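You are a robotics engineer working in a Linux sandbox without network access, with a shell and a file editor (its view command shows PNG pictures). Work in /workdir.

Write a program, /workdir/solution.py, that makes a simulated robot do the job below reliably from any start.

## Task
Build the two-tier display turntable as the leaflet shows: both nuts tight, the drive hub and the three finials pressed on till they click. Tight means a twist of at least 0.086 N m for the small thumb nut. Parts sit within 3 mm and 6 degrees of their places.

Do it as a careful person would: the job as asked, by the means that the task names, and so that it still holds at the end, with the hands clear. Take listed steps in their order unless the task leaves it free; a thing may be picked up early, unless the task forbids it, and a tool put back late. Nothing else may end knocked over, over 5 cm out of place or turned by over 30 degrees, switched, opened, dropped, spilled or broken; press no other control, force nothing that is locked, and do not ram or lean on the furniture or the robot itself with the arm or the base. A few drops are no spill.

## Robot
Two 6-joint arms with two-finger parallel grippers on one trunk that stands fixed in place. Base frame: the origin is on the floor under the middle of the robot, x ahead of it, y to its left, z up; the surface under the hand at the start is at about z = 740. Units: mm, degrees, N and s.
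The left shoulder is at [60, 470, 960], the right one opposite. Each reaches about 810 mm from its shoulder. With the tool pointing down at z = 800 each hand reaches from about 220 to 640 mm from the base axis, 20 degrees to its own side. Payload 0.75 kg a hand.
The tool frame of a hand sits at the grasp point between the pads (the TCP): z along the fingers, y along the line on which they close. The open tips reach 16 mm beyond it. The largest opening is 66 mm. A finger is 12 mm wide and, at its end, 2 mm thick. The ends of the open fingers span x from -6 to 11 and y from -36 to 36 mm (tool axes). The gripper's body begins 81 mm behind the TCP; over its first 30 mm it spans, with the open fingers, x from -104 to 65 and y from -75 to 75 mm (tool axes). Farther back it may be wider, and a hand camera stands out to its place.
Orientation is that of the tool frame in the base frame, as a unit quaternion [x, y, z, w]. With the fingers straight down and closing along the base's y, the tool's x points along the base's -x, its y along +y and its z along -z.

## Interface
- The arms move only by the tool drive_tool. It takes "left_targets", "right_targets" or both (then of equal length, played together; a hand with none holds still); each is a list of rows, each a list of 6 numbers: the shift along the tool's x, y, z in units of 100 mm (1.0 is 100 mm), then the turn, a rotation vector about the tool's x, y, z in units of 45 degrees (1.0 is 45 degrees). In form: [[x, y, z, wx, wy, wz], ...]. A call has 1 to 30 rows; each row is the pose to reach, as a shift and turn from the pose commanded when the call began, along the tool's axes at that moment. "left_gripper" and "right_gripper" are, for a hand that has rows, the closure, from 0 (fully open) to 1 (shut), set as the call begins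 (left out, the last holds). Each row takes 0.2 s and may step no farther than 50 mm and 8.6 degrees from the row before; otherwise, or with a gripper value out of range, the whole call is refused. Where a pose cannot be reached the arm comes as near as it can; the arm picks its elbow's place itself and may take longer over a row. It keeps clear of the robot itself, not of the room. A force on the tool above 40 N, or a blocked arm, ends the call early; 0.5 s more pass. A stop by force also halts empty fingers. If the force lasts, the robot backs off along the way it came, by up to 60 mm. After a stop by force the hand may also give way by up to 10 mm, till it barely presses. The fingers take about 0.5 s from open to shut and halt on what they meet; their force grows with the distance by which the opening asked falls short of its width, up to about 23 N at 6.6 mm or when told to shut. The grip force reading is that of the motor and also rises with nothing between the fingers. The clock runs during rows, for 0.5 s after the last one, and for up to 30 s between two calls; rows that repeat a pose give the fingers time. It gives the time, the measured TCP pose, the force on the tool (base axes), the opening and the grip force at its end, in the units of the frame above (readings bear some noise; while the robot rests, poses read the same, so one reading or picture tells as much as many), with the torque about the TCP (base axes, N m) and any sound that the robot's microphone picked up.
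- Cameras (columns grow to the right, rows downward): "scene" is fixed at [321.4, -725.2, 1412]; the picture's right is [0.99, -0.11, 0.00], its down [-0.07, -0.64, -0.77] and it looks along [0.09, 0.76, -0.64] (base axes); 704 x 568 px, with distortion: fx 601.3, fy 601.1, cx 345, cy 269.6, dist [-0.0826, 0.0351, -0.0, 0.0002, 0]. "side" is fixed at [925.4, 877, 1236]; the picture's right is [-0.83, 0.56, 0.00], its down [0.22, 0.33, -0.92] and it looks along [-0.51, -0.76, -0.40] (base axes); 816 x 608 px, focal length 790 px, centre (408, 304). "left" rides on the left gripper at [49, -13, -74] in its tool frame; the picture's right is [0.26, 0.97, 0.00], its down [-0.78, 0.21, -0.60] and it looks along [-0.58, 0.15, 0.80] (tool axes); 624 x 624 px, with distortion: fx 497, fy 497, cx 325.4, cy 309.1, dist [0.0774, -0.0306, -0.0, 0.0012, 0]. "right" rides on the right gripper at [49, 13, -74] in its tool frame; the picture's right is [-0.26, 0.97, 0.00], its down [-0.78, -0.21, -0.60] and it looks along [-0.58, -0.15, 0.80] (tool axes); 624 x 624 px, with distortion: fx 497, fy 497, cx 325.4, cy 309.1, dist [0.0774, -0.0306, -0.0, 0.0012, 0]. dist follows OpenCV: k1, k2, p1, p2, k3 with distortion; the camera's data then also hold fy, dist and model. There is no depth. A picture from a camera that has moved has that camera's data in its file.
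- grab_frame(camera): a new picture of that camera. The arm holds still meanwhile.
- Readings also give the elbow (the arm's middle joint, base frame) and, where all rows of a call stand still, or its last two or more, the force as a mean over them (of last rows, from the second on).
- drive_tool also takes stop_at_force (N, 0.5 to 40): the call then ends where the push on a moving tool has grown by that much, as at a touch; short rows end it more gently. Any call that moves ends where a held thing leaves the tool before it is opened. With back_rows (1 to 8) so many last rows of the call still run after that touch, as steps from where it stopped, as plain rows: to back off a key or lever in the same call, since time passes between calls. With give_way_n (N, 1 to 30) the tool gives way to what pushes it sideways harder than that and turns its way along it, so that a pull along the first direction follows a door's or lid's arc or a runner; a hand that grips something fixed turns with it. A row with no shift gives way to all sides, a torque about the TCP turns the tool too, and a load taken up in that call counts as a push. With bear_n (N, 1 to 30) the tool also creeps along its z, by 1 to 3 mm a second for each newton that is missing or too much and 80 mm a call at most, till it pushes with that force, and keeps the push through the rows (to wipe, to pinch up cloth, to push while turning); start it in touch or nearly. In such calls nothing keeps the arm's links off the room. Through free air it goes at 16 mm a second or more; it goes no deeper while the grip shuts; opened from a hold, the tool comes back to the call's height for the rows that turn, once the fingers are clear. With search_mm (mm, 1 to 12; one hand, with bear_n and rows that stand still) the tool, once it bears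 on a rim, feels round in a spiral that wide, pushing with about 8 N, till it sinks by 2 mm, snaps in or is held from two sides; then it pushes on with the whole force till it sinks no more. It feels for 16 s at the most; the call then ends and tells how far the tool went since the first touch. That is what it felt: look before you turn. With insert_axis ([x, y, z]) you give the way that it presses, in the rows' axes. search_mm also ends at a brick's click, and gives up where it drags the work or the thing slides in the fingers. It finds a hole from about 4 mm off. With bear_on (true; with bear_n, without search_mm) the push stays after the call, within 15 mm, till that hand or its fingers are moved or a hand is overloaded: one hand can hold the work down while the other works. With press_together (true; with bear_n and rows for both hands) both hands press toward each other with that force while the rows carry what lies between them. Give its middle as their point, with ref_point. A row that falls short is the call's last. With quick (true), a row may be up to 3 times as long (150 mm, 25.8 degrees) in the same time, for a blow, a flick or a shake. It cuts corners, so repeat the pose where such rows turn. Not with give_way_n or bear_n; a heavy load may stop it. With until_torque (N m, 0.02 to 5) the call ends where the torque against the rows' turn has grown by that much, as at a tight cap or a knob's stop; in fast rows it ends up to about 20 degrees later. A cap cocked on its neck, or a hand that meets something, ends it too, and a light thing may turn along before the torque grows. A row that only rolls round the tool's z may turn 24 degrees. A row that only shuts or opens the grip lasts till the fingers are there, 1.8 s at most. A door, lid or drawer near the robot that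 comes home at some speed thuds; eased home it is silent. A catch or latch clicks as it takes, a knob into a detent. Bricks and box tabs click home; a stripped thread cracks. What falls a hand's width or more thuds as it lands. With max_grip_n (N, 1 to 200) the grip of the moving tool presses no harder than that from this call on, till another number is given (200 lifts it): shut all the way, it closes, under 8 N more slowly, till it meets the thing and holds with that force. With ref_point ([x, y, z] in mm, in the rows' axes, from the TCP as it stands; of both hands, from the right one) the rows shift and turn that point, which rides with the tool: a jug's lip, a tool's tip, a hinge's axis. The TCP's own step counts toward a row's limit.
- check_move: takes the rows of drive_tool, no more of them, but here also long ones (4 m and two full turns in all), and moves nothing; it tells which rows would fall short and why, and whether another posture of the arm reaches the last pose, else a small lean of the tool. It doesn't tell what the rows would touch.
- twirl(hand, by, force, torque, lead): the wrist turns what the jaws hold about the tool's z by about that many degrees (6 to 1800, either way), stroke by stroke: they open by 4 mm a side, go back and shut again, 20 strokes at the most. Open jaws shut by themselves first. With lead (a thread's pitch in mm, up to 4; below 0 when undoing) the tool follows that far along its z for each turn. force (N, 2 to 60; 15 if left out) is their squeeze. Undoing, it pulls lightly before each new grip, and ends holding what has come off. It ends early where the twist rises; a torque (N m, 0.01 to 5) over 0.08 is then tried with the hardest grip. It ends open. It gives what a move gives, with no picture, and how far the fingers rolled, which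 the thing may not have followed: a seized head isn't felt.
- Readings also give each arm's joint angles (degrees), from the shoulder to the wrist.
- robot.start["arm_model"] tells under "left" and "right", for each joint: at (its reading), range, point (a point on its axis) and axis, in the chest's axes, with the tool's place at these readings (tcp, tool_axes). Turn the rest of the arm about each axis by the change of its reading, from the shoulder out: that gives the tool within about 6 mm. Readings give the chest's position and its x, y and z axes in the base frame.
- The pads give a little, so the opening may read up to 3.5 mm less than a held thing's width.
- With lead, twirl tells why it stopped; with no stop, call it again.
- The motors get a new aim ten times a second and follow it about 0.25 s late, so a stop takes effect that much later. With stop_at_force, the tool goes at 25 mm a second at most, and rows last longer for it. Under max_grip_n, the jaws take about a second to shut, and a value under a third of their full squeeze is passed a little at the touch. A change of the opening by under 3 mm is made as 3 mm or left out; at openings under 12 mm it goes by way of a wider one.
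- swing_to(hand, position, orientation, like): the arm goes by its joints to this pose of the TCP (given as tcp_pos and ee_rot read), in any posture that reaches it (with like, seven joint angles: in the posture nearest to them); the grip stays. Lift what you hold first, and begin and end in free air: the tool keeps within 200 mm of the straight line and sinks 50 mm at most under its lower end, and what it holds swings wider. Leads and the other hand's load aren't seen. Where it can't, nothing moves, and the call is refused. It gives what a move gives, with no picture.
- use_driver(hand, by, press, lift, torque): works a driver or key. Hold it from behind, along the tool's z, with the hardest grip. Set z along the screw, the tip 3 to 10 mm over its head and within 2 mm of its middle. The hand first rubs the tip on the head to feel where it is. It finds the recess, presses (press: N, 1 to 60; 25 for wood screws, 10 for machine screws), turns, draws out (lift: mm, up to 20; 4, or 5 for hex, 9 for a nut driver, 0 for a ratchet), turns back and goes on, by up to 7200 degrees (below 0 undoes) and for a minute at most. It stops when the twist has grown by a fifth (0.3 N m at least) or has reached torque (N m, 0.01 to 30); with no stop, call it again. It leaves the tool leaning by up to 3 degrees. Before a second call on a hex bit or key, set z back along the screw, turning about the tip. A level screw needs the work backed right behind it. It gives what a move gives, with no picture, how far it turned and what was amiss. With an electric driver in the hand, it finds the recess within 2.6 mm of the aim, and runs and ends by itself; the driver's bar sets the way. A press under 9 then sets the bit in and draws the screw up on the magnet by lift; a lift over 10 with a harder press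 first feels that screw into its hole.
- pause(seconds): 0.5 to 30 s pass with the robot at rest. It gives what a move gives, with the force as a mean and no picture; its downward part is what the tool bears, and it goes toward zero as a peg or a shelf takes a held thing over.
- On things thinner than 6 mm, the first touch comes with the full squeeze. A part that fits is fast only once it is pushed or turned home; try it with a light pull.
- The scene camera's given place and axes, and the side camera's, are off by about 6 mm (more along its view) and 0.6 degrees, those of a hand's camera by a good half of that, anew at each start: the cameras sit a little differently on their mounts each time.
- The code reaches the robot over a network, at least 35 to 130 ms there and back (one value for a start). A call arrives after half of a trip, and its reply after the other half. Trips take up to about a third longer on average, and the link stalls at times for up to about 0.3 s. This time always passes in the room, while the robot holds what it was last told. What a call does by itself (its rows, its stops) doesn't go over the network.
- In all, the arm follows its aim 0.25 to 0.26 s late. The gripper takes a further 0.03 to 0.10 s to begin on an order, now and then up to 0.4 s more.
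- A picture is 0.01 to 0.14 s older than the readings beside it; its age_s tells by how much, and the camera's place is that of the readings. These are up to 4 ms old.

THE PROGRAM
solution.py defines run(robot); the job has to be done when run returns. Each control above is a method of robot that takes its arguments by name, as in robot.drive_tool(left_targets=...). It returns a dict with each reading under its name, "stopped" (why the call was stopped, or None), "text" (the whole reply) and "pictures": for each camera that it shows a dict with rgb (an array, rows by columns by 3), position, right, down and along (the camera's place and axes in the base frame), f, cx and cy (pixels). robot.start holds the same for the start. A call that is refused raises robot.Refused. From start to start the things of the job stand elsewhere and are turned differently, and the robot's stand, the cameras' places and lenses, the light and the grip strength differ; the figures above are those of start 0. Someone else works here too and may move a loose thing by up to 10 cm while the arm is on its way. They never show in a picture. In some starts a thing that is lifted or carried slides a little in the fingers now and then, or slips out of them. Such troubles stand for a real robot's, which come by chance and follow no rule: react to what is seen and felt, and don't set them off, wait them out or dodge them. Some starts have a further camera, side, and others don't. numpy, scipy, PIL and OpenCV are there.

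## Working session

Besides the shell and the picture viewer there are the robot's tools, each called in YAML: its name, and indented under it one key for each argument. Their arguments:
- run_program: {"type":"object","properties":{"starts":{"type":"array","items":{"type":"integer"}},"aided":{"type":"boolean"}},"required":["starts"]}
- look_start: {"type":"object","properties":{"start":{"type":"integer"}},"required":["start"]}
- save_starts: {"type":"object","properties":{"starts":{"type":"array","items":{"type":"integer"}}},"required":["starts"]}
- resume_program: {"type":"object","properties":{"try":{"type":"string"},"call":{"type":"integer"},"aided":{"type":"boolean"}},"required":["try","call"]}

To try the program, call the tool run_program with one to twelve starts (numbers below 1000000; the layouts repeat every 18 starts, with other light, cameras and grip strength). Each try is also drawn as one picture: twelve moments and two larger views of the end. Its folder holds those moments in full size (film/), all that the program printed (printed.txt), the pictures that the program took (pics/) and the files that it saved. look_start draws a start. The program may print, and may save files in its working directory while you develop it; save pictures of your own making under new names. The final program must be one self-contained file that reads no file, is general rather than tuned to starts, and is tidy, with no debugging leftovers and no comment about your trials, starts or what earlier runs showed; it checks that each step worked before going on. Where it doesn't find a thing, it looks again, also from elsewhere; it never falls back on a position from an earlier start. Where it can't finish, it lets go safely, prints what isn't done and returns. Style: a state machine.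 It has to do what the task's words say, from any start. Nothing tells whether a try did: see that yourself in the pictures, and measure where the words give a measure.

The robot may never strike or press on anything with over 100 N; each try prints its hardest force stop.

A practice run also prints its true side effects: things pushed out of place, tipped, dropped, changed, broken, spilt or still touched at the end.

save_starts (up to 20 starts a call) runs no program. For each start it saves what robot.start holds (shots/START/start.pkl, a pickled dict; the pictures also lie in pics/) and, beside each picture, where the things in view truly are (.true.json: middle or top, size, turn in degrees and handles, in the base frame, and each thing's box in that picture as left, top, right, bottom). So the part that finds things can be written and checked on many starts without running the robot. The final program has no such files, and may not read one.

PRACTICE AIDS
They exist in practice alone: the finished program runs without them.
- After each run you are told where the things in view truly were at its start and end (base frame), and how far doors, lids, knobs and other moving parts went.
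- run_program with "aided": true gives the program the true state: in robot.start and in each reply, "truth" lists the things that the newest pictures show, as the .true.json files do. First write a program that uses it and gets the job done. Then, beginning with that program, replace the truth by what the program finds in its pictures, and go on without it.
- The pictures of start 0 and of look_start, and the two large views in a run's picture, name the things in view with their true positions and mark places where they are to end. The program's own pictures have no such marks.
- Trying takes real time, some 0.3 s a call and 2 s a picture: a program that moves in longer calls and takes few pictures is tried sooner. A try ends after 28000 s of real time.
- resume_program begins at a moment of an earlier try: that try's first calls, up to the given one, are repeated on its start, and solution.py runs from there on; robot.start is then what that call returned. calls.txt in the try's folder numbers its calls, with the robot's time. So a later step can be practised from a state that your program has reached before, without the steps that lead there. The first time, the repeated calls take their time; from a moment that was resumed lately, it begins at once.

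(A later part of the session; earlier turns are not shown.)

```bash
cd /workdir && cat src/devlog.py dev/head.py dev/ev.sh dev/lg.sh dev/tr.py dev/t.py dev/ed.py dev/mont.py
```

```text
import pickle,os,time
import numpy as np
np.set_printoptions(suppress=True,linewidth=200,precision=2)
S=dict(robot=None,n=0,loud=True,calls=0,t0=time.time(),now=0)
def log(*a):
    line=' '.join(str(x) for x in a)
    if S['robot'] is None:
        if S['loud']: print(line)
        return
    with open('log.txt','a') as f: f.write(f"[{S['calls']} {S['now']:.0f}s {time.time()-S['t0']:.0f}r] {line}\n")
def keep(view,picture):
    if S['robot'] is None: return
    os.makedirs('views',exist_ok=True)
    import cv2
    p={k:v for k,v in picture.items() if k!='rgb'};p['jpg']=cv2.imencode('.jpg',picture['rgb'][:,:,::-1],[1,97,cv2.IMWRITE_JPEG_SAMPLING_FACTOR,cv2.IMWRITE_JPEG_SAMPLING_FACTOR_444])[1]
    a=view.arm;view.number=S['calls']
    pickle.dump(dict(picture=p,side=a.side,width=a.width,offsets=a.offsets,mount=a.mount,drift=a.drift,footing=a.footing,balance=view.balance),open(f"views/{S['calls']:04d}.pkl",'wb'))
STD=('stops so far','t:','left_','right_','chest ','left joints','right joints')
def trace(arm):
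    if S['robot'] is None: return
    r=arm.reply
    with open('trace.txt','a') as f: f.write(f"[{S['calls']} {r['t']:.1f}] {arm.side[0]} p{arm.pose[:3,3].round(1)} q{arm.q.round(2)} lag{(arm.q-arm.aim).round(2)} w{arm.width} F{r[arm.side+'_contact_force']} T{r[arm.side+'_wrist_torque']}\n")
class Spy:
    def __init__(s,robot,calls=0):
        s.r=robot;s.start=robot.start;s.Refused=robot.Refused;S['robot']=s;S['calls']=calls;S['t0']=time.time()
    def __getattr__(s,name):
        if name.startswith('__'): raise AttributeError(name)
        f=getattr(s.r,name)
        def g(**k):
            try: o=f(**k)
            except s.Refused as e:
                log('REFUSED',name,str(e)[:300]);raise
            S['calls']+=1;S['now']=o.get('t',S['now'])
            extra=[l for l in o['text'].splitlines() if not l.startswith(STD)] if name!='grab_frame' else []
            if extra or o.get('stopped'): log('REPLY',name,o.get('stopped'),extra)
            return o
        return g
    def __reduce__(s): return (type(None),())
def checkpoint(job):
    if S['robot'] is None: return
    os.makedirs('ck',exist_ok=True)
    import io
    from d_parts import Kind
    from c_view import View
    class P(pickle.Pickler):
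        def persistent_id(s,o):
            if isinstance(o,Kind): return 'kind:'+o.name
            if isinstance(o,View): return 'view'
            if isinstance(o,Spy): return 'robot'
    with open(f"ck/{S['calls']:04d}.pkl",'wb') as f: P(f).dump(job)
def restore(path,robot=None):
    import d_parts
    class U(pickle.Unpickler):
        def persistent_load(s,p):
            return getattr(d_parts,p[5:].upper()) if p.startswith('kind:') else robot if p=='robot' else None
    return U(open(path,'rb')).load()

def show(view,bodies,label,half=45):
    if S['robot'] is None: return
    import cv2
    from a_geom import apply
    os.makedirs('dbg',exist_ok=True)
    im=(255*(np.clip(view.rgb,0,255)/255)**0.75).astype(np.uint8)[:,:,::-1].copy()
    for k,(s,p) in enumerate(bodies):
        e=view.edges(s,p,[b for b in bodies if b[1] is not p])
        for u in view.project(apply(p,e.points)): cv2.circle(im,(int(u[0]*16),int(u[1]*16)),14,[(0,0,255),(0,255,0),(255,0,255),(255,255,0)][min(k,3)],-1,cv2.LINE_AA,4)
    t=f"{S['calls']} {label}"
    cv2.putText(im,t,(3,18),0,0.6,(0,0,0),4);cv2.putText(im,t,(3,18),0,0.6,(0,255,255),1)
    cv2.imwrite(f"dbg/{S['calls']:04d}_{label.split()[0]}.jpg",im)
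import os,sys
os.environ['OMP_NUM_THREADS']=os.environ['OPENBLAS_NUM_THREADS']='1'
sys.path.insert(0,'/workdir/src')
import devlog,m_job
from m_job import *
def resume(robot,run,n):
    spy=devlog.Spy(robot,n);job=devlog.restore(f'/workdir/runs/{run}/ck/{n:04d}.pkl',spy);return job
def drive(job,state,until=None):
    while state and not (until and until(state)):
        try: state=state()
        except Stopped: state=job.recover
    return state
#!/bin/bash
# key events only
grep -E "plan|LOSE|DROP|PUT BACK|BLOCKED|NOT SEATED|RECOVER|REPLY|REFUSED|found" /workdir/runs/$1/log.txt | grep -v "torque" | sed -e 's/ [0-9]*s [0-9]*r\]/]/' -e 's/  */ /g' -e 's/\.\([] ]\)/\1/g' -e 's/ True//' -e 's/costs //' | awk -v a=${2:-64} -v b=${3:-99999} '{n=substr($1,2)+0; if(n>=a&&n<=b)print}' | cut -c1-${W:-110}
#!/bin/bash
# compact log: lg.sh run from to
grep -v "large\|^ \[\|calibrated" /workdir/runs/$1/log.txt | sed -e 's/ [0-9]*s [0-9]*r\]/]/' -e 's/np.float64//g' -e 's/  */ /g' -e 's/\(\.[0-9][0-9]\)[0-9]*/\1/g' | awk -v a=${2:-0} -v b=${3:-99999} '{n=substr($1,2)+0; if(n>=a&&n<=b)print}' | cut -c1-${W:-150} | awk '/ (step|creep|again|press) /{sub(/^\[[0-9]*\]/,""); printf "%s;",$0; p=1; next} {if(p)print ""; p=0; print}'
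import re,sys,numpy as np
np.set_printoptions(suppress=True,linewidth=200,precision=2)
def trace(run):
    out={}
    for l in open(f'/workdir/runs/{run}/trace.txt'):
        m=re.match(r'\[(\d+) ([\d.]+)\] (\w) p\[(.*?)\] q\[(.*?)\] lag\[(.*?)\] w([\d.]+) F\[(.*?)\] T\[(.*?)\]',l)
        if not m: continue
        f=lambda s:np.array(s.replace(',',' ').split(),float)
        out[int(m[1])]=dict(t=float(m[2]),side=m[3],p=f(m[4]),q=f(m[5]),lag=f(m[6]),w=float(m[7]),F=f(m[8]),T=f(m[9]))
    return out
def marks(run,word):
    return [int(l[1:].split()[0]) for l in open(f'/workdir/runs/{run}/log.txt') if word in l]
def brief(T,a,b):
    for k in range(a,b+1):
        if k in T: t=T[k];print(k,t['p'].round(1),'lag',t['lag'].round(1),'w',t['w'],'F',t['F'].round().astype(int))
if __name__=='__main__':
    brief(trace(sys.argv[1]),int(sys.argv[2]),int(sys.argv[3]))
import sys;sys.path.insert(0,'/workdir/src');sys.path.insert(0,'/workdir/dev')
import pickle,glob,time,json
from m_job import *
import devlog
from mont import mont
from d import pk,draw,top
class Fake:
    Refused=RuntimeError
    def __init__(s,n=1): s.start=pk(f'/workdir/shots/{n}/start.pkl')
def lview(f,arms=None):
    j=pk(f);p=j['picture'];p['rgb']=cv2.imdecode(p['jpg'],1)[:,:,::-1]
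    if arms: a=arms[j['side']=='right']
    else:
        a=Arm(Fake(),j['side']);a.offsets,a.mount,a.drift,a.footing=j['offsets'],j['mount'],j.get('drift',a.drift),j.get('footing',a.footing)
    if not arms: a.balance=j.get('balance',a.balance)
    a.width=j['width'];v=a.view(p);v.number=int(f[-8:-4]);return v
def crop(v,P,half,things=(),sc=400,gam=0.75,text=None):
    c=v.project(np.array(P,float));r=max(half*v.f/np.linalg.norm(P-v.pose[:3,3]),6)
    im=cv2.resize(draw(v,list(things),sc/2/int(r),(*c,r),gam=gam),(sc,sc),interpolation=cv2.INTER_AREA)
    if text: cv2.putText(im,text,(3,14),0,0.45,(0,0,0),3);cv2.putText(im,text,(3,14),0,0.45,(0,255,255),1)
    return im
def load(run,n=None):
    job=devlog.restore(sorted(glob.glob(f'runs/{run}/ck/*.pkl'))[0] if n is None else f'runs/{run}/ck/{n:04d}.pkl');job.views=[lview(f,job.arms) for f in sorted(glob.glob(f'runs/{run}/views/*.pkl'))[:28]];return job
def truth(start):
    out={}
    for f in glob.glob(f'shots/{start%18}/pics/*true.json'):
        j=json.load(open(f))
        for t in j if isinstance(j,list) else j['things']: out[(t['name'],*t['centre'])]=t
    return list(out.values())
def sub(path,a,b,n=1):
    path='/workdir/src/'+path;s=open(path).read(); assert s.count(a)==n,(path,a,s.count(a)); open(path,'w').write(s.replace(a,b))
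def between(path,a,b,new):
    path='/workdir/src/'+path;s=open(path).read(); i=s.index(a); j=s.index(b,i) if b else len(s); open(path,'w').write(s[:i]+new+s[j:])
import sys,cv2,numpy as np
def mont(ims,cols,out,scale=1):
    h=max(i.shape[0] for i in ims);w=max(i.shape[1] for i in ims)
    rows=(len(ims)+cols-1)//cols
    M=np.zeros((rows*h,cols*w,3),np.uint8)
    for k,i in enumerate(ims):
        r,c=divmod(k,cols);M[r*h:r*h+i.shape[0],c*w:c*w+i.shape[1]]=i
    if scale!=1: M=cv2.resize(M,None,fx=scale,fy=scale,interpolation=cv2.INTER_AREA if scale<1 else cv2.INTER_CUBIC)
    cv2.imwrite(out,M)
if __name__=='__main__':
    out=sys.argv[1];cols=int(sys.argv[2]);sc=float(sys.argv[3])
    ims=[]
    for f in sys.argv[4:]:
        i=cv2.imread(f);cv2.putText(i,f[-28:],(3,14),0,0.5,(0,255,255),1);ims.append(i)
    mont(ims,cols,out,sc)
```

```bash
cd /workdir && cat src/c_view.py src/i_spot.py
```

```text
from b_shape import *  # dev

# ---------------------------------------------------------------------------
# Pictures, and fitting shapes to their edges
# ---------------------------------------------------------------------------

OPPONENT = np.float32([[1 / 3, 1 / 3, 1 / 3], [0.9, -0.9, 0], [0.45, 0.45, -0.9]])


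def sample(image, uv):
    """Bilinear samples of an image at an array (n, m, 2) of pixels."""
    return cv2.remap(image, np.ascontiguousarray(uv, np.float32), None, cv2.INTER_LINEAR,
                     borderMode=cv2.BORDER_REPLICATE)


class View:
    """An undistorted picture with the camera's pose and the things that may hide others in it."""

    def __init__(self, picture, pose=None, balance=np.ones(3)):
        self.f, self.middle = picture['f'], np.array([picture['cx'], picture['cy']], float)
        lens = np.array([[self.f, 0, picture['cx']], [0, picture.get('fy', self.f), picture['cy']], [0, 0, 1]])
        pinhole = lens.copy()
        pinhole[1, 1] = self.f
        self.size = np.array(picture['rgb'].shape[1::-1])
        maps = cv2.initUndistortRectifyMap(lens, np.array(picture.get('dist', np.zeros(5)), float), None,
                                           pinhole, tuple(self.size), cv2.CV_32FC1)
        rgb = cv2.remap(np.float32(picture['rgb']), *maps, cv2.INTER_CUBIC, borderMode=cv2.BORDER_REPLICATE)
        self.valid = cv2.erode(np.uint8((maps[0] > 0) & (maps[0] < self.size[0] - 1) & (maps[1] > 0)
                                        & (maps[1] < self.size[1] - 1)), np.ones((7, 7)), borderValue=0)
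        self.rgb = cv2.GaussianBlur(np.clip(rgb, 0, 255), (0, 0), 0.6)
        self.balance = np.float32(balance)
        self.lab = cv2.transform(self.rgb, OPPONENT)
        self.given = np.eye(4)
        self.given[:3] = np.c_[picture['right'], picture['down'], picture['along'], picture['position']]
        self.given = to_pose(to_twist(self.given))
        self.pose = self.given if pose is None else pose
        self.blockers, self.maps = [], {}

    def project(self, points):
        local = apply(inv(self.pose), points)
        return self.middle + self.f * local[..., :2] / np.maximum(local[..., 2:], 1e-3)

    def rays(self, uv):
        uv = np.asarray(uv, float)
        flat = np.concatenate([(uv - self.middle) / self.f, np.ones(uv.shape[:-1] + (1,))], -1)
        return unit(flat) @ self.pose[:3, :3].T

    def on_level(self, uv, z):
        rays = self.rays(uv)
        return self.pose[:3, 3] + rays * (z - self.pose[2, 3]) / np.minimum(rays[..., 2:], -1e-3)

    def shows(self, uv, mask=None):
        pixel = np.clip(np.round(uv), 0, self.size - 1).astype(int)
        return (self.valid if mask is None else mask)[pixel[..., 1], pixel[..., 0]] > 0

    def uncovered(self, bodies=(), margin=4):
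        """A mask of the pixels that show neither the fingers nor any of some (shape, pose) pairs."""
        mask = self.valid.copy()
        for shape, pose in self.blockers + list(bodies):
            for solid in shape.solids:
                corners = apply(pose, solid)
                if apply(inv(self.pose), corners)[:, 2].min() > 1:
                    cv2.fillConvexPoly(mask, cv2.convexHull(np.int32(self.project(corners).clip(-9999, 9999))), 0)
        return cv2.erode(mask, np.ones((2 * margin + 1,) * 2))

    def bare_of_fingers(self, uv):
        if 'scene' not in self.maps:
            self.maps['scene'] = self.uncovered()
        return self.shows(uv, self.maps['scene'])

    def scale_at(self, point):
        """Pixels for each mm at a point."""
        return self.f / max(apply(inv(self.pose), point)[2], 20)

    def shrunk(self, factor):
        if factor > 0.8:
            return self
        small = copy(self)
        small.rgb, small.lab, small.valid = (cv2.resize(image, None, None, factor, factor, cv2.INTER_AREA)
                                             for image in (self.rgb, self.lab, self.valid))
        small.f, small.middle = self.f * factor, (self.middle + 0.5) * factor - 0.5
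        small.size, small.maps = np.array(small.valid.shape[::-1]), {}
        small.valid[[0, -1]] = small.valid[:, [0, -1]] = 0
        return small

    def colour(self, name):
        """How much each pixel looks like the named colour, from 0 to 1."""
        if name not in self.maps:
            self.maps[name] = np.float32(colour_likeness(name, self.rgb * self.balance))
        return self.maps[name]

    def depth(self, rays, things, margin=0.0):
        """The distance along each ray to the nearest of some (shape, pose) pairs."""
        nearest = np.full(len(rays), np.inf)
        for shape, pose in things:
            eye = apply(inv(pose), self.pose[:3, 3])
            nearest = np.minimum(nearest, shape.cast(eye, rays @ pose[:3, :3], -margin)[0])
        return nearest

    def sees(self, points, others=()):
        offset = np.atleast_2d(points) - self.pose[:3, 3]
        clear = self.depth(unit(offset), self.blockers + list(others)) > np.linalg.norm(offset, axis=1)
        return clear & self.shows(self.project(np.atleast_2d(points)))

    def edges(self, shape, pose, others=(), margin=0.8):
        """The visible edge samples of a shape: points, tangents, and the colours left and right of them."""
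        eye = apply(inv(pose), self.pose[:3, 3])
        points, tangents, keep = shape.outline(eye)
        rays, reach = unit(points - eye), np.linalg.norm(points - eye, axis=1)
        aside = np.cross(rays, tangents)
        keep &= (np.linalg.norm(aside, axis=1) > 0.25) & self.shows(self.project(apply(pose, points)))
        index = np.flatnonzero(keep)
        index = index[shape.cast(eye, rays[index], 0.06)[0] > reach[index] - 0.1]
        hidden = self.depth(rays[index] @ pose[:3, :3].T, self.blockers + list(others), margin)
        index = index[hidden > reach[index] + 0.5]
        names = np.array(shape.colours + [None], object)
        sides = []
        for side in (-1, 1):
            step = side * unit(aside[index]) * (2.0 / self.f + 0.25 / reach[index, None])
            distance, which = shape.cast(eye, unit(rays[index] + step))
            sides.append(names[np.where(np.isfinite(distance), which, -1)])
        return Edges(points[index], tangents[index], sides)

    def locate(self, edges, pose):
        """Pixels of edge samples, and the edges' normals there."""
        points = apply(pose, edges.points)
        uv = self.project(points)
        along = unit(self.project(points + 0.1 * edges.tangents @ pose[:3, :3].T) - uv)
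        return uv, np.c_[-along[:, 1], along[:, 0]]

    def profiles(self, edges, uv, normal, reach):
        """Edge strength and quality along each normal, at whole pixels from -reach to reach."""
        steps = np.arange(-reach - 3, reach + 4)
        grid = uv[:, None] + steps[:, None] * normal[:, None]
        along = normal[:, None, ::-1] * [1.3, -1.3]
        lab = (sample(self.lab, grid) + sample(self.lab, grid + along) + sample(self.lab, grid - along)) / 3
        strength = np.linalg.norm(lab[:, 4:-2] - lab[:, 2:-4], axis=2)
        contrast = strength / (lab[:, 3:-3, 0] + 30)
        quality = contrast**2 / (contrast**2 + 0.07**2)
        for name, sign in edges.signs.items():
            rows = sign != 0
            like = sample(self.colour(name), grid[rows])
            rise = (like[:, 6:] - like[:, :-6]) * sign[rows, None]
            quality[rows] *= 0.25 + 0.75 * np.clip(rise * 1.6, 0, 1)
        return strength, quality

    def match(self, edges, pose, spread):
        """For each sample the best edge near it: its pixel, the normal and how good it is."""
        uv, normal = self.locate(edges, pose)
        reach = int(np.ceil(2.5 * spread)) + 1
        strength, quality = self.profiles(edges, uv, normal, reach)
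        before, here, after = strength[:, :-2], strength[:, 1:-1], strength[:, 2:]
        peak = (here >= before) & (here > after)
        offset = np.arange(1 - reach, reach) + peak * 0.5 * (after - before) / np.maximum(
            2 * here - before - after, 1e-6)
        quality = quality[:, 1:-1] * peak
        best = (np.arange(len(uv)), np.argmax(quality * np.exp(-0.5 * (offset / spread)**2), axis=1))
        return uv + offset[best][:, None] * normal, normal, quality[best]

    def agreement(self, edges, pose):
        """For each sample, how well an edge shows right there."""
        target, _, quality = self.match(edges, pose, 1.2)
        return quality * np.exp(-0.5 * ((target - self.locate(edges, pose)[0])**2).sum(1) / 1.2**2)

    def slide(self, shape, pose, reach, others=()):
        """Shifts a shape across the picture, by up to reach pixels, to where its edges fit best."""
        edges = self.edges(shape, pose, others)
        if len(edges.points) < 8:
            return pose, 0.0
        uv, normal = self.locate(edges, pose)
        offsets = np.arange(-reach, reach + 1, 2.0)
        moves = np.stack(np.meshgrid(offsets, offsets), -1).reshape(-1, 2)
        rows = np.arange(0, len(uv), len(uv) // 200 + 1)
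        grid = uv[rows, None] + moves
        before, after = (grid + 2 * side * normal[rows, None] for side in (-1, 1))
        a, b = sample(self.lab, before), sample(self.lab, after)
        contrast = np.linalg.norm(b - a, axis=2) / (0.5 * (a + b)[..., 0] + 30)
        quality = contrast**2 / (contrast**2 + 0.12**2)
        for name, sign in edges.signs.items():
            sign = sign[rows]
            rise = sample(self.colour(name), after + normal[rows, None]) - sample(
                self.colour(name), before - normal[rows, None])
            quality *= np.where(sign[:, None] != 0, 0.25 + 0.75 * np.clip(1.6 * rise * sign[:, None], 0, 1), 1)
        score = quality.mean(0)
        centre = apply(pose, edges.points.mean(0))
        offset = centre - self.pose[:3, 3]
        ray = self.rays(self.project(centre) + moves[score.argmax()])
        return shift(*(ray * norm(offset) - offset)) @ pose, float(score.max())

    def fit(self, shape, pose, stiffness, spreads=(4, 2, 1.2), others=(), prior=None):
        """Refines a shape's pose, which is held to the prior one with the given stiffness."""
        prior = pose if prior is None else prior
        result = Fit(pose, 0.0, 0, stiffness)
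        for i, spread in enumerate(spreads):
            if i in (0, len(spreads) - 1):
                edges = self.edges(shape, pose, others)
            if len(edges.points) < 8:
                return result
            target, normal, quality = self.match(edges, pose, spread)
            for _ in range(4):
                in_camera = inv(self.pose) @ pose
                x = apply(in_camera, edges.points)
                miss = ((target - self.middle - self.f * x[:, :2] / x[:, 2:]) * normal).sum(1)
                push = np.c_[normal, -(normal * x[:, :2]).sum(1) / x[:, 2]] * self.f / x[:, 2:] @ in_camera[:3, :3]
                rows = np.c_[push, np.radians(np.cross(edges.points, push))]
                weight = quality / (1 + (miss / (0.5 * spread))**2)**2
                scale = 2.0 / (1 + weight.sum() / 60)
                information = scale * (rows.T * weight) @ rows + stiffness
                pull = scale * rows.T @ (weight * miss) - stiffness @ to_twist(inv(prior) @ pose)
                pose = pose @ to_pose(np.linalg.solve(information, pull))
        score = float(np.mean(quality * np.exp(-0.5 * (miss / 0.9)**2)))
        return Fit(pose, score, len(miss), information)


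class Edges:
    """Edge samples of a shape in its own frame; signs tell on which side a colour lies."""

    def __init__(self, points, tangents, sides):
        self.points, self.tangents = points, tangents
        plain = (sides[0] == '') | (sides[1] == '')
        self.signs = {name: ((sides[1] == name).astype(int) - (sides[0] == name)) * ~(plain & (name == 'grey'))
                      for name in set(np.r_[sides[0], sides[1]]) if name}
        self.signs = {name: sign for name, sign in self.signs.items() if sign.any()}


class Fit:
    """A fitted pose, the share of its edges that were found, their number, and the pose's information."""

    def __init__(self, pose, score, count, information):
        self.pose, self.score, self.count, self.information = pose, score, count, information
        self.rank = score


def doubt(pose, sigma, frame=None):
    """The stiffness that holds a pose within sigma, along and about the axes of a frame (or its own level ones)."""
    inside = inv(shift(*pose[:3, 3]) if frame is None else frame) @ pose
    axes = np.kron(np.eye(2), inside[:3, :3])
    axes[:3, 3:] = np.radians(np.cross(inside[:3, 3], inside[:3, :3].T).T)
    return axes.T @ np.diag(1 / np.square(np.array(sigma, float))) @ axes


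def ramp(x, low, high):
    return np.clip((x - low) / (high - low), 0, 1)


def colour_likeness(name, rgb):
    r, g, b = (rgb[..., i] + 4 for i in range(3))
    if name == 'blue':
        return ramp(b / r, 1.25, 1.7)
    if name == 'green':
        return ramp(g / np.maximum(r, b), 1.12, 1.4)
    if name == 'red':
        return ramp(r / g, 1.5, 2.0) * ramp(b / g, 0.68, 0.82)
    if name == 'orange':
        return ramp(r / g, 1.45, 1.75) * ramp(b / g, 0.75, 0.62)
    if name == 'brass':
        return ramp(b / g, 0.66, 0.5) * ramp(r / g, 1.48, 1.33) * ramp(r / g, 0.85, 0.98)
    if name == 'black':
        return ramp(np.maximum(r, g), 95, 55)
    if name == 'grey':
        return ramp(b / r, 0.8, 0.96)
    raise KeyError(name)
from h_find import *  # dev

# ---------------------------------------------------------------------------
# Finding small parts by their colour and telling how they lie
# ---------------------------------------------------------------------------

PATCH_AREAS = {'green': (150, 3500), 'blue': (150, 3000), 'red': (150, 1100), 'orange': (70, 900),
               'brass': (45, 900), 'grey': (50, 420)}
SMALL_KINDS = (MOTOR, BRACKET, HUB, CRADLED, ROLLER, NUT, FINIAL, STANDING, PILLAR)


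def patches(view, colour, level, mask):
    """The middles of the patches of a colour that, at that level, have about a part's size."""
    shown = np.uint8(view.colour(colour) > 0.55) & mask
    if colour == 'grey':
        shown &= view.lab[..., 0] > 70
    shown = cv2.morphologyEx(cv2.morphologyEx(shown, cv2.MORPH_OPEN, np.ones((2, 2))), cv2.MORPH_CLOSE, np.ones((5, 5)))
    found = []
    for outline in cv2.findContours(shown, cv2.RETR_EXTERNAL, cv2.CHAIN_APPROX_SIMPLE)[0]:
        hull = cv2.moments(cv2.convexHull(outline))
        if hull['m00'] > 25:
            middle = np.array([hull['m10'], hull['m01']]) / hull['m00']
            point = view.on_level(middle, level)
            low, high = PATCH_AREAS[colour]
            if low < hull['m00'] / view.scale_at(point)**2 < high and norm(point - view.pose[:3, 3]) < 620:
                found.append(middle)
    return found


def overlap(view, kind, pose, others=()):
    """How well the picture's colours around a part agree with its outline, from 0 to 1."""
    shape, centre = kind.shape, apply(pose, kind.shape.painted)
    span = np.linspace(-1, 1, 32) * ((12 if kind.colour == 'grey' else shape.radius) + 2) * view.scale_at(centre)
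    uv = view.project(centre) + np.stack(np.meshgrid(span, span), -1)
    like = sample(view.colour(kind.colour), uv).ravel()
    uv = uv.reshape(-1, 2)
    rays = view.rays(uv)
    distance, which = shape.cast(apply(inv(pose), view.pose[:3, 3]), rays @ pose[:3, :3])
    hit = np.isfinite(distance)
    painted = hit & (np.array(shape.colours) != '')[which]
    other = view.depth(rays, list(others), 1.0)
    counts = view.bare_of_fingers(uv) & np.where(hit, painted & (other > distance - 2), np.isinf(other))
    if (painted & counts).sum() < 15:
        return 0.0
    inside, outside = like[counts & painted], like[counts & ~painted]
    return float(inside.sum() / (len(inside) + outside.sum()))


def explained(view, kind, pose, others=()):
    """The share of the picture's edges within a part's outline that are the part's own."""
    centre = apply(pose, kind.shape.centre)
    span = np.arange(-1, 1, 1 / 24) * (kind.shape.radius + 1) * view.scale_at(centre)
    uv = view.project(centre) + np.stack(np.meshgrid(span, span), -1)
    change = sum((sample(view.lab, uv + step) - sample(view.lab, uv - step))**2 for step in np.eye(2)).sum(2).ravel()
    change /= (sample(view.lab, uv)[..., 0].ravel() + 30)**2
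    uv = uv.reshape(-1, 2)
    rays = view.rays(uv)
    distance = view.depth(rays, [(kind.shape, pose)], 0.7)
    inside = (distance < view.depth(rays, view.blockers + list(others), 1.5))
    own = view.locate(view.edges(kind.shape, pose, others), pose)[0]
    if not len(own) or not inside.any():
        return 0.0
    weight = (change / (change + 0.08**2))[inside]**2
    return float(weight @ np.exp(-0.5 * (KDTree(own).query(uv[inside])[0] / 2)**2) / weight.sum())


def on_ground(pose, sideways=8, up=3.0, tilt=0.7, turned=20):
    return doubt(pose, [sideways, sideways, up, tilt, tilt, turned])


def refine(view, kind, pose, reach, others=(), tilt=0.7, up=3.0):
    """Fits a part that lies within some mm of a pose; the score also counts its colour."""
    scale = view.scale_at(apply(pose, kind.shape.centre))
    factor = min(1, 1.6 / scale)
    coarse, stiffness = view.shrunk(factor), on_ground(pose, 2 * reach + 4, up, tilt)
    start = coarse.slide(kind.shape, pose, 2 * np.ceil(reach * coarse.f / view.f * scale / 2), others)[0]
    ray = apply(start, kind.shape.centre) - view.pose[:3, 3]
    start = shift(*(ray * (pose[2, 3] - start[2, 3]) / ray[2])) @ start
    fit = coarse.fit(kind.shape, start, stiffness, (3, 2, 1.3), others)
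    fit = view.fit(kind.shape, fit.pose, stiffness, (2.5, 1.5, 1.2), others, start)
    fit.score *= overlap(view, kind, fit.pose, others)**0.7
    return fit


def identify(view, kind, locate, others=()):
    """Fits of a kind of part to a patch of its colour: lying as usual, and in any way that fits better.

    locate gives the place of the patch from its height over the part's bottom.
    """
    coarse, options = view.shrunk(min(1, 1.4 / view.scale_at(locate(10)))), []
    for rest in kind.rests:
        upright, scored, fits = abs(rest[2, 2]) > 0.99, [], []
        middle = apply(rest, kind.shape.painted)
        for yaw in range(0, max(kind.period, 1) if upright else 360, 15):
            start = shift(*locate(middle[2])) @ rz(yaw) @ shift(*-middle) @ rest
            scored.append(coarse.slide(kind.shape, start, 8 if kind is MOTOR else 4, others))
        for pose, _ in sorted(scored, key=lambda option: -option[1])[:3]:
            fits.append(refine(view, kind, placed(pose, [*pose[:2, 3], start[2, 3]]), 3, others))
            fits[-1].rank = fits[-1].score * explained(coarse, kind, fits[-1].pose, others)
        options.append(max(fits, key=lambda fit: fit.rank))
    rivals = sorted((fit for fit in options[1:] if fit.rank > options[0].rank), key=lambda fit: -fit.rank)
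    return options[:1] + rivals[:2]


def triangulate(views, colour, point, alike):
    """Where the patches of a colour meet that show near a point in several views."""
    rows, values = [0.05 * np.eye(3)], [0.05 * point]
    for view in views:
        found = np.reshape(patches(view, colour, point[2], view.uncovered(alike, 3)), (-1, 2))
        apart = np.linalg.norm(found - view.project(point), axis=1) / view.scale_at(point)
        if apart.min(initial=np.inf) < 30:
            ray = view.rays(found)[apart.argmin()]
            rows.append(np.eye(3) - np.outer(ray, ray))
            values.append(rows[-1] @ view.pose[:3, 3])
    return np.linalg.lstsq(np.concatenate(rows), np.concatenate(values), rcond=None)[0]


def in_sight(view, kind, pose, others=()):
    """Whether most of a part lies in the picture, clear of the fingers, and enough of it is not hidden."""
    corners = apply(pose, kind.shape.corners[::len(kind.shape.corners) // 24 + 1])
    points = 0.9 * corners + 0.1 * corners.mean(0)
    return (apply(inv(view.pose), corners)[:, 2].min() > 20 and view.sees(points).mean() > 0.75
            and view.sees(points, others).mean() > 0.4)


def merge(kind, pose, fits, stiffness):
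    """The pose that agrees best with a first one and with fits from several views."""
    slop = np.diag(np.repeat([0.8, 0.3], 3)**2)
    twists = [to_twist(inv(pose) @ kind.nearest(fit.pose, pose)) for fit in fits]
    weights = [inv(inv(fit.information) + slop) * fit.score for fit in fits]
    trust = np.ones(len(fits))
    for _ in range(5):
        change = np.linalg.solve(stiffness + sum(t * w for t, w in zip(trust, weights)),
                                 sum(t * w @ twist for t, w, twist in zip(trust, weights, twists)))
        trust = [1 / (1 + (twist - change) @ w @ (twist - change) / 6) for w, twist in zip(weights, twists)]
    return pose @ to_pose(change)


def confirm(views, kind, pose, others=(), tilt=0.7, reach=7):
    """A part's fit to all the views that should show it."""
    centre = apply(pose, kind.shape.centre)
    views = [view for view in views if view.scale_at(centre) > 0.85 and in_sight(view, kind, pose, others)]
    views = sorted(views, key=lambda view: -view.scale_at(centre))[:5]
    if not views:
        return Fit(pose, 0.0, 0, None)
    fits = [refine(view, kind, pose, reach, others, tilt, 6) for view in views]
    best = sorted(zip(fits, views), key=lambda pair: -pair[0].score)[:3]
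    shares = [explained(view.shrunk(1.4 / view.scale_at(centre)), kind, fit.pose, others) for fit, view in best]
    found = Fit(merge(kind, pose, fits, on_ground(pose, 20, 6, 20)), np.mean([fit.score for fit, _ in best]), 0, None)
    found.rank = found.score * np.sqrt(np.mean(shares))
    return found


def fit_held(view, kind, pose):
    """Fits a part between the fingers, where it may have slid or swivelled."""
    scale = view.scale_at(apply(view.tool, TIP))
    coarse, fine, pivot = view.shrunk(1.5 / scale), view.shrunk(3.5 / scale), view.tool @ shift(*TIP - 4 * UP)
    best = None
    for pitch in (0, -10, 10, -25, 25):
        start = pivot @ ry(pitch) @ inv(pivot) @ pose
        stiffness = doubt(start, [6, 0.7, 6, 1.5, 8, 3], pivot)
        fit = coarse.fit(kind.shape, coarse.slide(kind.shape, start, 8)[0], stiffness, (3, 2, 1.3), (), start)
        fit = fine.fit(kind.shape, fit.pose, stiffness, (2.5, 1.5, 1.2), (), start)
        best = fit if best is None or fit.score > best.score + 0.03 else best
        if best.score > 0.55:
            break
    show(view, [(kind.shape, best.pose)], f'held {best.score:.2f}')  # dev
    return best
```

```bash
cd /workdir && cp -r src bak/src_034 && cat > dev/build.py <<'E'
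"""build.py [out]: concatenates src/ without the dev lines and checks the result"""
import glob,re,sys,ast,builtins,collections
out=sys.argv[1] if len(sys.argv)>1 else '/workdir/final.py'
text=open('/workdir/src/HEAD.txt').read()
for f in sorted(glob.glob('/workdir/src/[a-z]_*.py')):
    lines=[l for l in open(f).read().splitlines() if not l.rstrip().endswith('# dev')]
    text+='\n'+'\n'.join(lines).strip('\n')+'\n\n'
text=re.sub(r'\n{4,}','\n\n\n',text).rstrip('\n')+'\n'
open(out,'w').write(text)
tree=ast.parse(text)
for i,l in enumerate(text.splitlines(),1):
    if len(l)>120: print('LONG',i,len(l),l.strip()[:60])
names=collections.Counter()
for n in ast.walk(tree):
    if isinstance(n,ast.Name) and isinstance(n.ctx,ast.Load): names[n.id]+=1
    if isinstance(n,ast.Attribute) and isinstance(n.ctx,ast.Load): names[n.attr]+=1
stored=set()
for n in ast.walk(tree):
    if isinstance(n,(ast.FunctionDef,ast.ClassDef)): stored.add(n.name)
    elif isinstance(n,ast.Name) and isinstance(n.ctx,ast.Store): stored.add(n.id)
    elif isinstance(n,ast.Attribute) and isinstance(n.ctx,ast.Store): stored.add(n.attr)
    elif isinstance(n,ast.alias): stored.add((n.asname or n.name).split('.')[0])
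    elif isinstance(n,ast.arg): stored.add(n.arg)
    elif isinstance(n,ast.ExceptHandler) and n.name: stored.add(n.name)
print('unused:',sorted(s for s in stored if not names[s] and s not in('_','run','__init__')))
print('undefined:',sorted({n.id for n in ast.walk(tree) if isinstance(n,ast.Name) and isinstance(n.ctx,ast.Load)}-stored-set(dir(builtins))))
print(len(text.splitlines()),'lines')
E
cat > src/HEAD.txt <<'E'
"""Builds the two-tier display turntable in the order of its leaflet.

The hand cameras find each part by fitting a model of its shape to the picture, and the same fits calibrate the arms.
A planner picks the arm and the grasp for each part, and a state machine (Job, at the end of this file) picks, places,
screws and presses, checks every step by sight, touch or sound, and makes good what went wrong.
"""
E
export OMP_NUM_THREADS=1; python dev/build.py
```

```text
LONG 1822 122 others = [other.body for other in self.things if norm(other.
LONG 2036 124 costs[self.arms.index(arm)] += near * (1 + 2 * (np.abs(apart
LONG 2111 123 costs = [self.pick_cost(thing, self.scene.heights(thing, *gr
LONG 2476 121 if self.scene.anchor(view, move.slot.parent, thing) is False
LONG 2489 123 return shift(*polar(0.9 * (self.move.tries >= 2), 100 * self
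LONG 2495 125 left = arm.creep(shift(z=rest - 0.8) @ self.dithered(), move
LONG 2595 121 arm, tool = stance(self.arms, apply(thing.pose, height * UP)
unused: []
undefined: []
2648 lines
```

```bash
cd /workdir && dev/ev.sh 034_start17 64 420 | head -40; ls runs/034_start17/dbg | head -60 | tr '\n' ' '
```

```text
[70] found motor [ 439 -128 768] [ 0 0 106]
[77] found finial [694 120 760] [-0 -0 5]
[83] found finial [636 141 759] [ 0 -0 5]
[90] found nut [317 -34 756] [-0 0 5]
[90] plan motor [ 439 -128 768] right to [414 43 750] False 0.6 10.5 tilt 15
[118] plan motor [425 45 768] left to [492 277 762] 0.4 0.2 tilt 5
[157] plan nut [317 -34 756] left to [520 277 781] 0.3 0.0 tilt 0
[268] plan nut [ 621 -110 755] right to [315 0 750] False 3.2 11.6 tilt 30
[272] LOSE nut [ 621 -110 755]
[279] found nut [ 622 -109 755] [0 0 6]
[279] plan nut [ 622 -109 755] right to [315 0 750] False 3.9 10.9 tilt 25
[281] LOSE nut [ 622 -109 755]
[287] found nut [ 621 -110 755] [ 0 -0 8]
[287] plan nut [ 621 -110 755] right to [315 0 750] False 3.8 10.9 tilt 25
[289] LOSE nut [ 621 -110 755]
[295] found nut [ 621 -110 756] [ 0 -0 -6]
[295] plan nut [ 621 -110 756] right to [315 0 750] False 3.2 11.6 tilt 30
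[297] LOSE nut [ 621 -110 756]
[303] found nut [ 622 -109 754] [ 0 0 -4]
[303] plan nut [ 622 -109 754] right to [315 0 750] False 3.3 11.6 tilt 30
[305] LOSE nut [ 622 -109 754]
[312] found nut [ 622 -110 754] [ 0 -0 -4]
[312] plan nut [ 622 -110 754] right to [315 0 750] False 3.3 11.6 tilt 30
[314] LOSE nut [ 622 -110 754]
[321] found nut [ 621 -110 755] [ 0 0 -5]
[321] plan nut [ 621 -110 755] right to [315 0 750] False 3.2 11.6 tilt 30
[323] LOSE nut [ 621 -110 755]
[330] found nut [ 622 -109 754] [0 0 3]
[330] plan nut [ 622 -109 754] right to [315 0 750] False 3.7 10.9 tilt 25
[332] LOSE nut [ 622 -109 754]
[338] found nut [ 621 -110 756] [ 0 -0 -2]
[338] plan nut [ 621 -110 756] right to [315 0 750] False 3.3 10.9 tilt 25
[340] LOSE nut [ 621 -110 756]
[346] found nut [ 622 -110 754] [ 0 -0 2]
[346] plan nut [ 622 -110 754] right to [315 0 750] False 3.5 10.9 tilt 25
[348] LOSE nut [ 622 -110 754]
[354] found nut [ 622 -109 754] [ 0 -0 -4]
[354] plan nut [ 622 -109 754] right to [315 0 750] False 3.3 11.6 tilt 30
[356] LOSE nut [ 622 -109 754]
[363] found nut [ 622 -110 755] [0 0 2]
0070_study66.jpg 0070_study68.jpg 0070_study70.jpg 0077_study73.jpg 0077_study75.jpg 0077_study77.jpg 0083_study79.jpg 0083_study81.jpg 0083_study83.jpg 0090_study85.jpg 0090_study87.jpg 0090_study90.jpg 0093_relocate.jpg 0096_relocate.jpg 0106_held.jpg 0109_held.jpg 0121_relocate.jpg 0124_relocate.jpg 0135_anchor.jpg 0135_held.jpg 0138_anchor.jpg 0138_held.jpg 0157_anchor.jpg 0157_gauge.jpg 0159_relocate.jpg 0162_relocate.jpg 0171_anchor.jpg 0171_held.jpg 0174_anchor.jpg 0174_held.jpg 0188_anchor.jpg 0188_gauge.jpg 0190_anchor.jpg 0211_anchor.jpg 0230_anchor.jpg 0250_anchor.jpg 0266_anchor.jpg 0266_gauge.jpg 0268_anchor.jpg 0268_gauge.jpg 0272_relocate.jpg 0281_relocate.jpg 0289_relocate.jpg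 0297_relocate.jpg 0305_relocate.jpg 0314_relocate.jpg 0323_relocate.jpg 0332_relocate.jpg 0340_relocate.jpg 0348_relocate.jpg 0356_relocate.jpg 0365_relocate.jpg 0373_relocate.jpg 
```

```bash
cd /workdir && python dev/mont.py /tmp/m.png 3 0.75 runs/034_start17/dbg/{0272,0281,0297}_relocate.jpg
```

```text
(no output)
```

View /tmp/m.png

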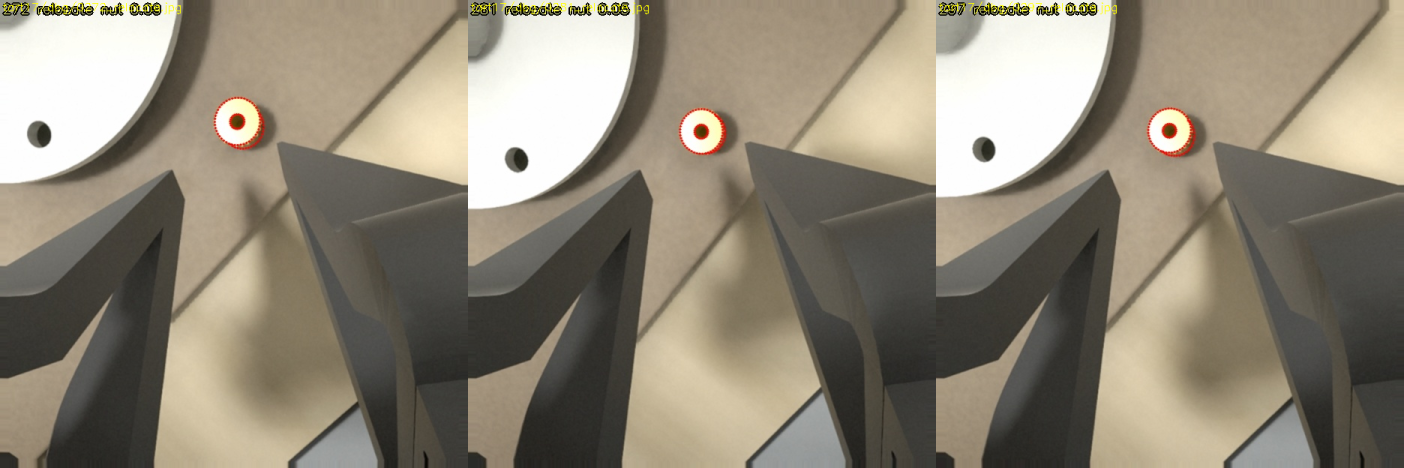

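```bash
cd /workdir && dev/ev.sh 034_start10 64 700 | head -30; dev/lg.sh 034_start10 205 300 | head -50
```

```text
[70] found roller [ 367 -340 766] [-69 69 69]
[70] plan motor [ 620 -158 770] right to [325 36 752] False 1.7 13.6 tilt 25
[96] plan motor [316 31 772] right to [492 -25 764] 1.6 1.4 tilt 15
[132] plan nut [369 -13 758] right to [463 -25 784] 1.2 0.3 tilt 10
[273] plan nut [613 -60 758] right to [520 -26 783] 15.0 4.5 tilt 35
[298] BLOCKED 14.0
[318] BLOCKED 16.6
[331] BLOCKED 15.0
[339] PUT BACK 3.5
[362] plan nut [614 -60 760] right to [520 -25 783] 8.9 5.0 tilt 30
[364] LOSE nut [614 -60 760]
[375] found nut VAGUE [616 -59 758] [ 0 -0 -1]
[381] LOSE nut [616 -59 758]
[383] found nut [617 -59 756] [ 0 -0 6]
[389] LOSE nut [617 -59 756]
[391] found nut [616 -59 757] [ 0 -0 -2]
[391] plan nut [616 -59 757] right to [520 -25 783] 20.1 3.7 tilt 30
[393] LOSE nut [616 -59 757]
[400] found nut [616 -58 756] [1 0 2]
[400] plan nut [616 -58 756] right to [520 -25 783] 19.1 3.7 tilt 30
[402] LOSE nut [616 -58 756]
[476] found nut [614 -60 759] [ 0 0 -1]
[476] plan nut [614 -60 759] right to [520 -25 783] 15.9 3.9 tilt 35
[484] LOSE nut [615 -59 759]
[558] found nut [614 -60 759] [ 0 -0 1]
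[564] LOSE nut [614 -60 759]
[208] stroke 3 3.18 False 0 14.0 299 32.6
[220] stroke 4 2.59 False 0 14.0 299 33.2
[233] stroke 5 2.01 False 0 14.0 299 32.7
[236] anchor base 0.76 431 [-0.29 -0.28 0.24 0.14 -0.19 0.06]
[246] stroke 6 1.43 False 0 14.0 299 32.2
[253] REPLY drive_tool stopped in row 13 (right hand): the torque grew by the amount asked; the commanded pose is now the measured one ['stopped in ro
[254] stroke 7 0.85 True 0 14.0 109 32.7
[260] REPLY drive_tool stopped in row 3 (right hand): the torque grew by the amount asked; the commanded pose is now the measured one ['stopped in row
[261] stroke 8 0.64 True 1 14.0 2 33.2
[264] anchor base 0.75 419 [-0.16 -0.05 0.24 0.15 -0.23 -0. ]
[267] REPLY drive_tool stopped in row 3 (right hand): the torque grew by the amount asked; the commanded pose is now the measured one ['stopped in row
[268] stroke 9 0.63 True 2 14.0 4 32.6
[273] anchor base 0.72 522 [ 0.04 0.1 -0. 0.16 -0.14 0.07]
[273] gauge nut 0.63 81 [-0.37 0.14 -1.85] [-0.8 -1.27 -0. ]
[273] plan nut [613. -60. 758.] right to [520. -26. 783.] True costs 15.0 4.5 tilt 35
[275] relocate nut 0.61 117 [-0.1 -0.21 -0.14 0.11 0.33 -0. ]
 step 32.0 [31.65 2.36]; step 15.2 [14.27 2.25]; again [14.06 0.76];
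[279] relocate nut 0.34 90 [-0.31 0.33 -0.23 -0.25 0.39 -0. ]
 creep 0.0 [5.86 1.82]; creep 0 [-0.14 1.71];
[281] grip at [-0.14 1.71]
[282] gripped 13.8 15.1
[287] held 0.39 [ 5.94 0.02 -9.48 0.37 2.8 0.27]
[287] anchor base 0.78 521 [0.28 0.12 0.24 0.04 0.03 0.23]
 step 21.7 [21.33 0.82]; step 15.7 [15.63 0.45];
[291] held 0.38 [-0.54 -0.03 0.21 0.02 -2.01 -0.01]
[291] anchor base 0.75 459 [0.08 0.17 0.21 0.06 0.08 0.07]
 step 12.7 [14.94 0.26]; creep 0.0 [10.69 0.6 ]; creep 2.5 [10.64 0.48]; creep 5.0 [10.6 0.53]; creep 7.5 [10.34 0.51];
[298] inserted [14.04 0.51]
[298] BLOCKED 14.0
```

```bash
cd /workdir && ls runs/034_start10/dbg | awk '$0>"0274" && $0<"0403"' | tr '\n' ' '; python dev/mont.py /tmp/m.png 3 0.75 runs/034_start10/dbg/{0275_relocate,0279_relocate,0287_held,0299_blocked,0364_relocate,0393_relocate}.jpg
```

```text
0275_relocate.jpg 0279_relocate.jpg 0287_anchor.jpg 0287_held.jpg 0291_anchor.jpg 0291_held.jpg 0299_blocked.jpg 0302_anchor.jpg 0302_held.jpg 0306_anchor.jpg 0306_held.jpg 0319_blocked.jpg 0322_anchor.jpg 0322_held.jpg 0326_anchor.jpg 0326_held.jpg 0332_blocked.jpg 0335_anchor.jpg 0335_held.jpg 0339_anchor.jpg 0339_held.jpg 0341_held.jpg 0343_held.jpg 0345_held.jpg 0347_held.jpg 0352_held.jpg 0364_relocate.jpg 0393_relocate.jpg 0402_relocate.jpg 
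```

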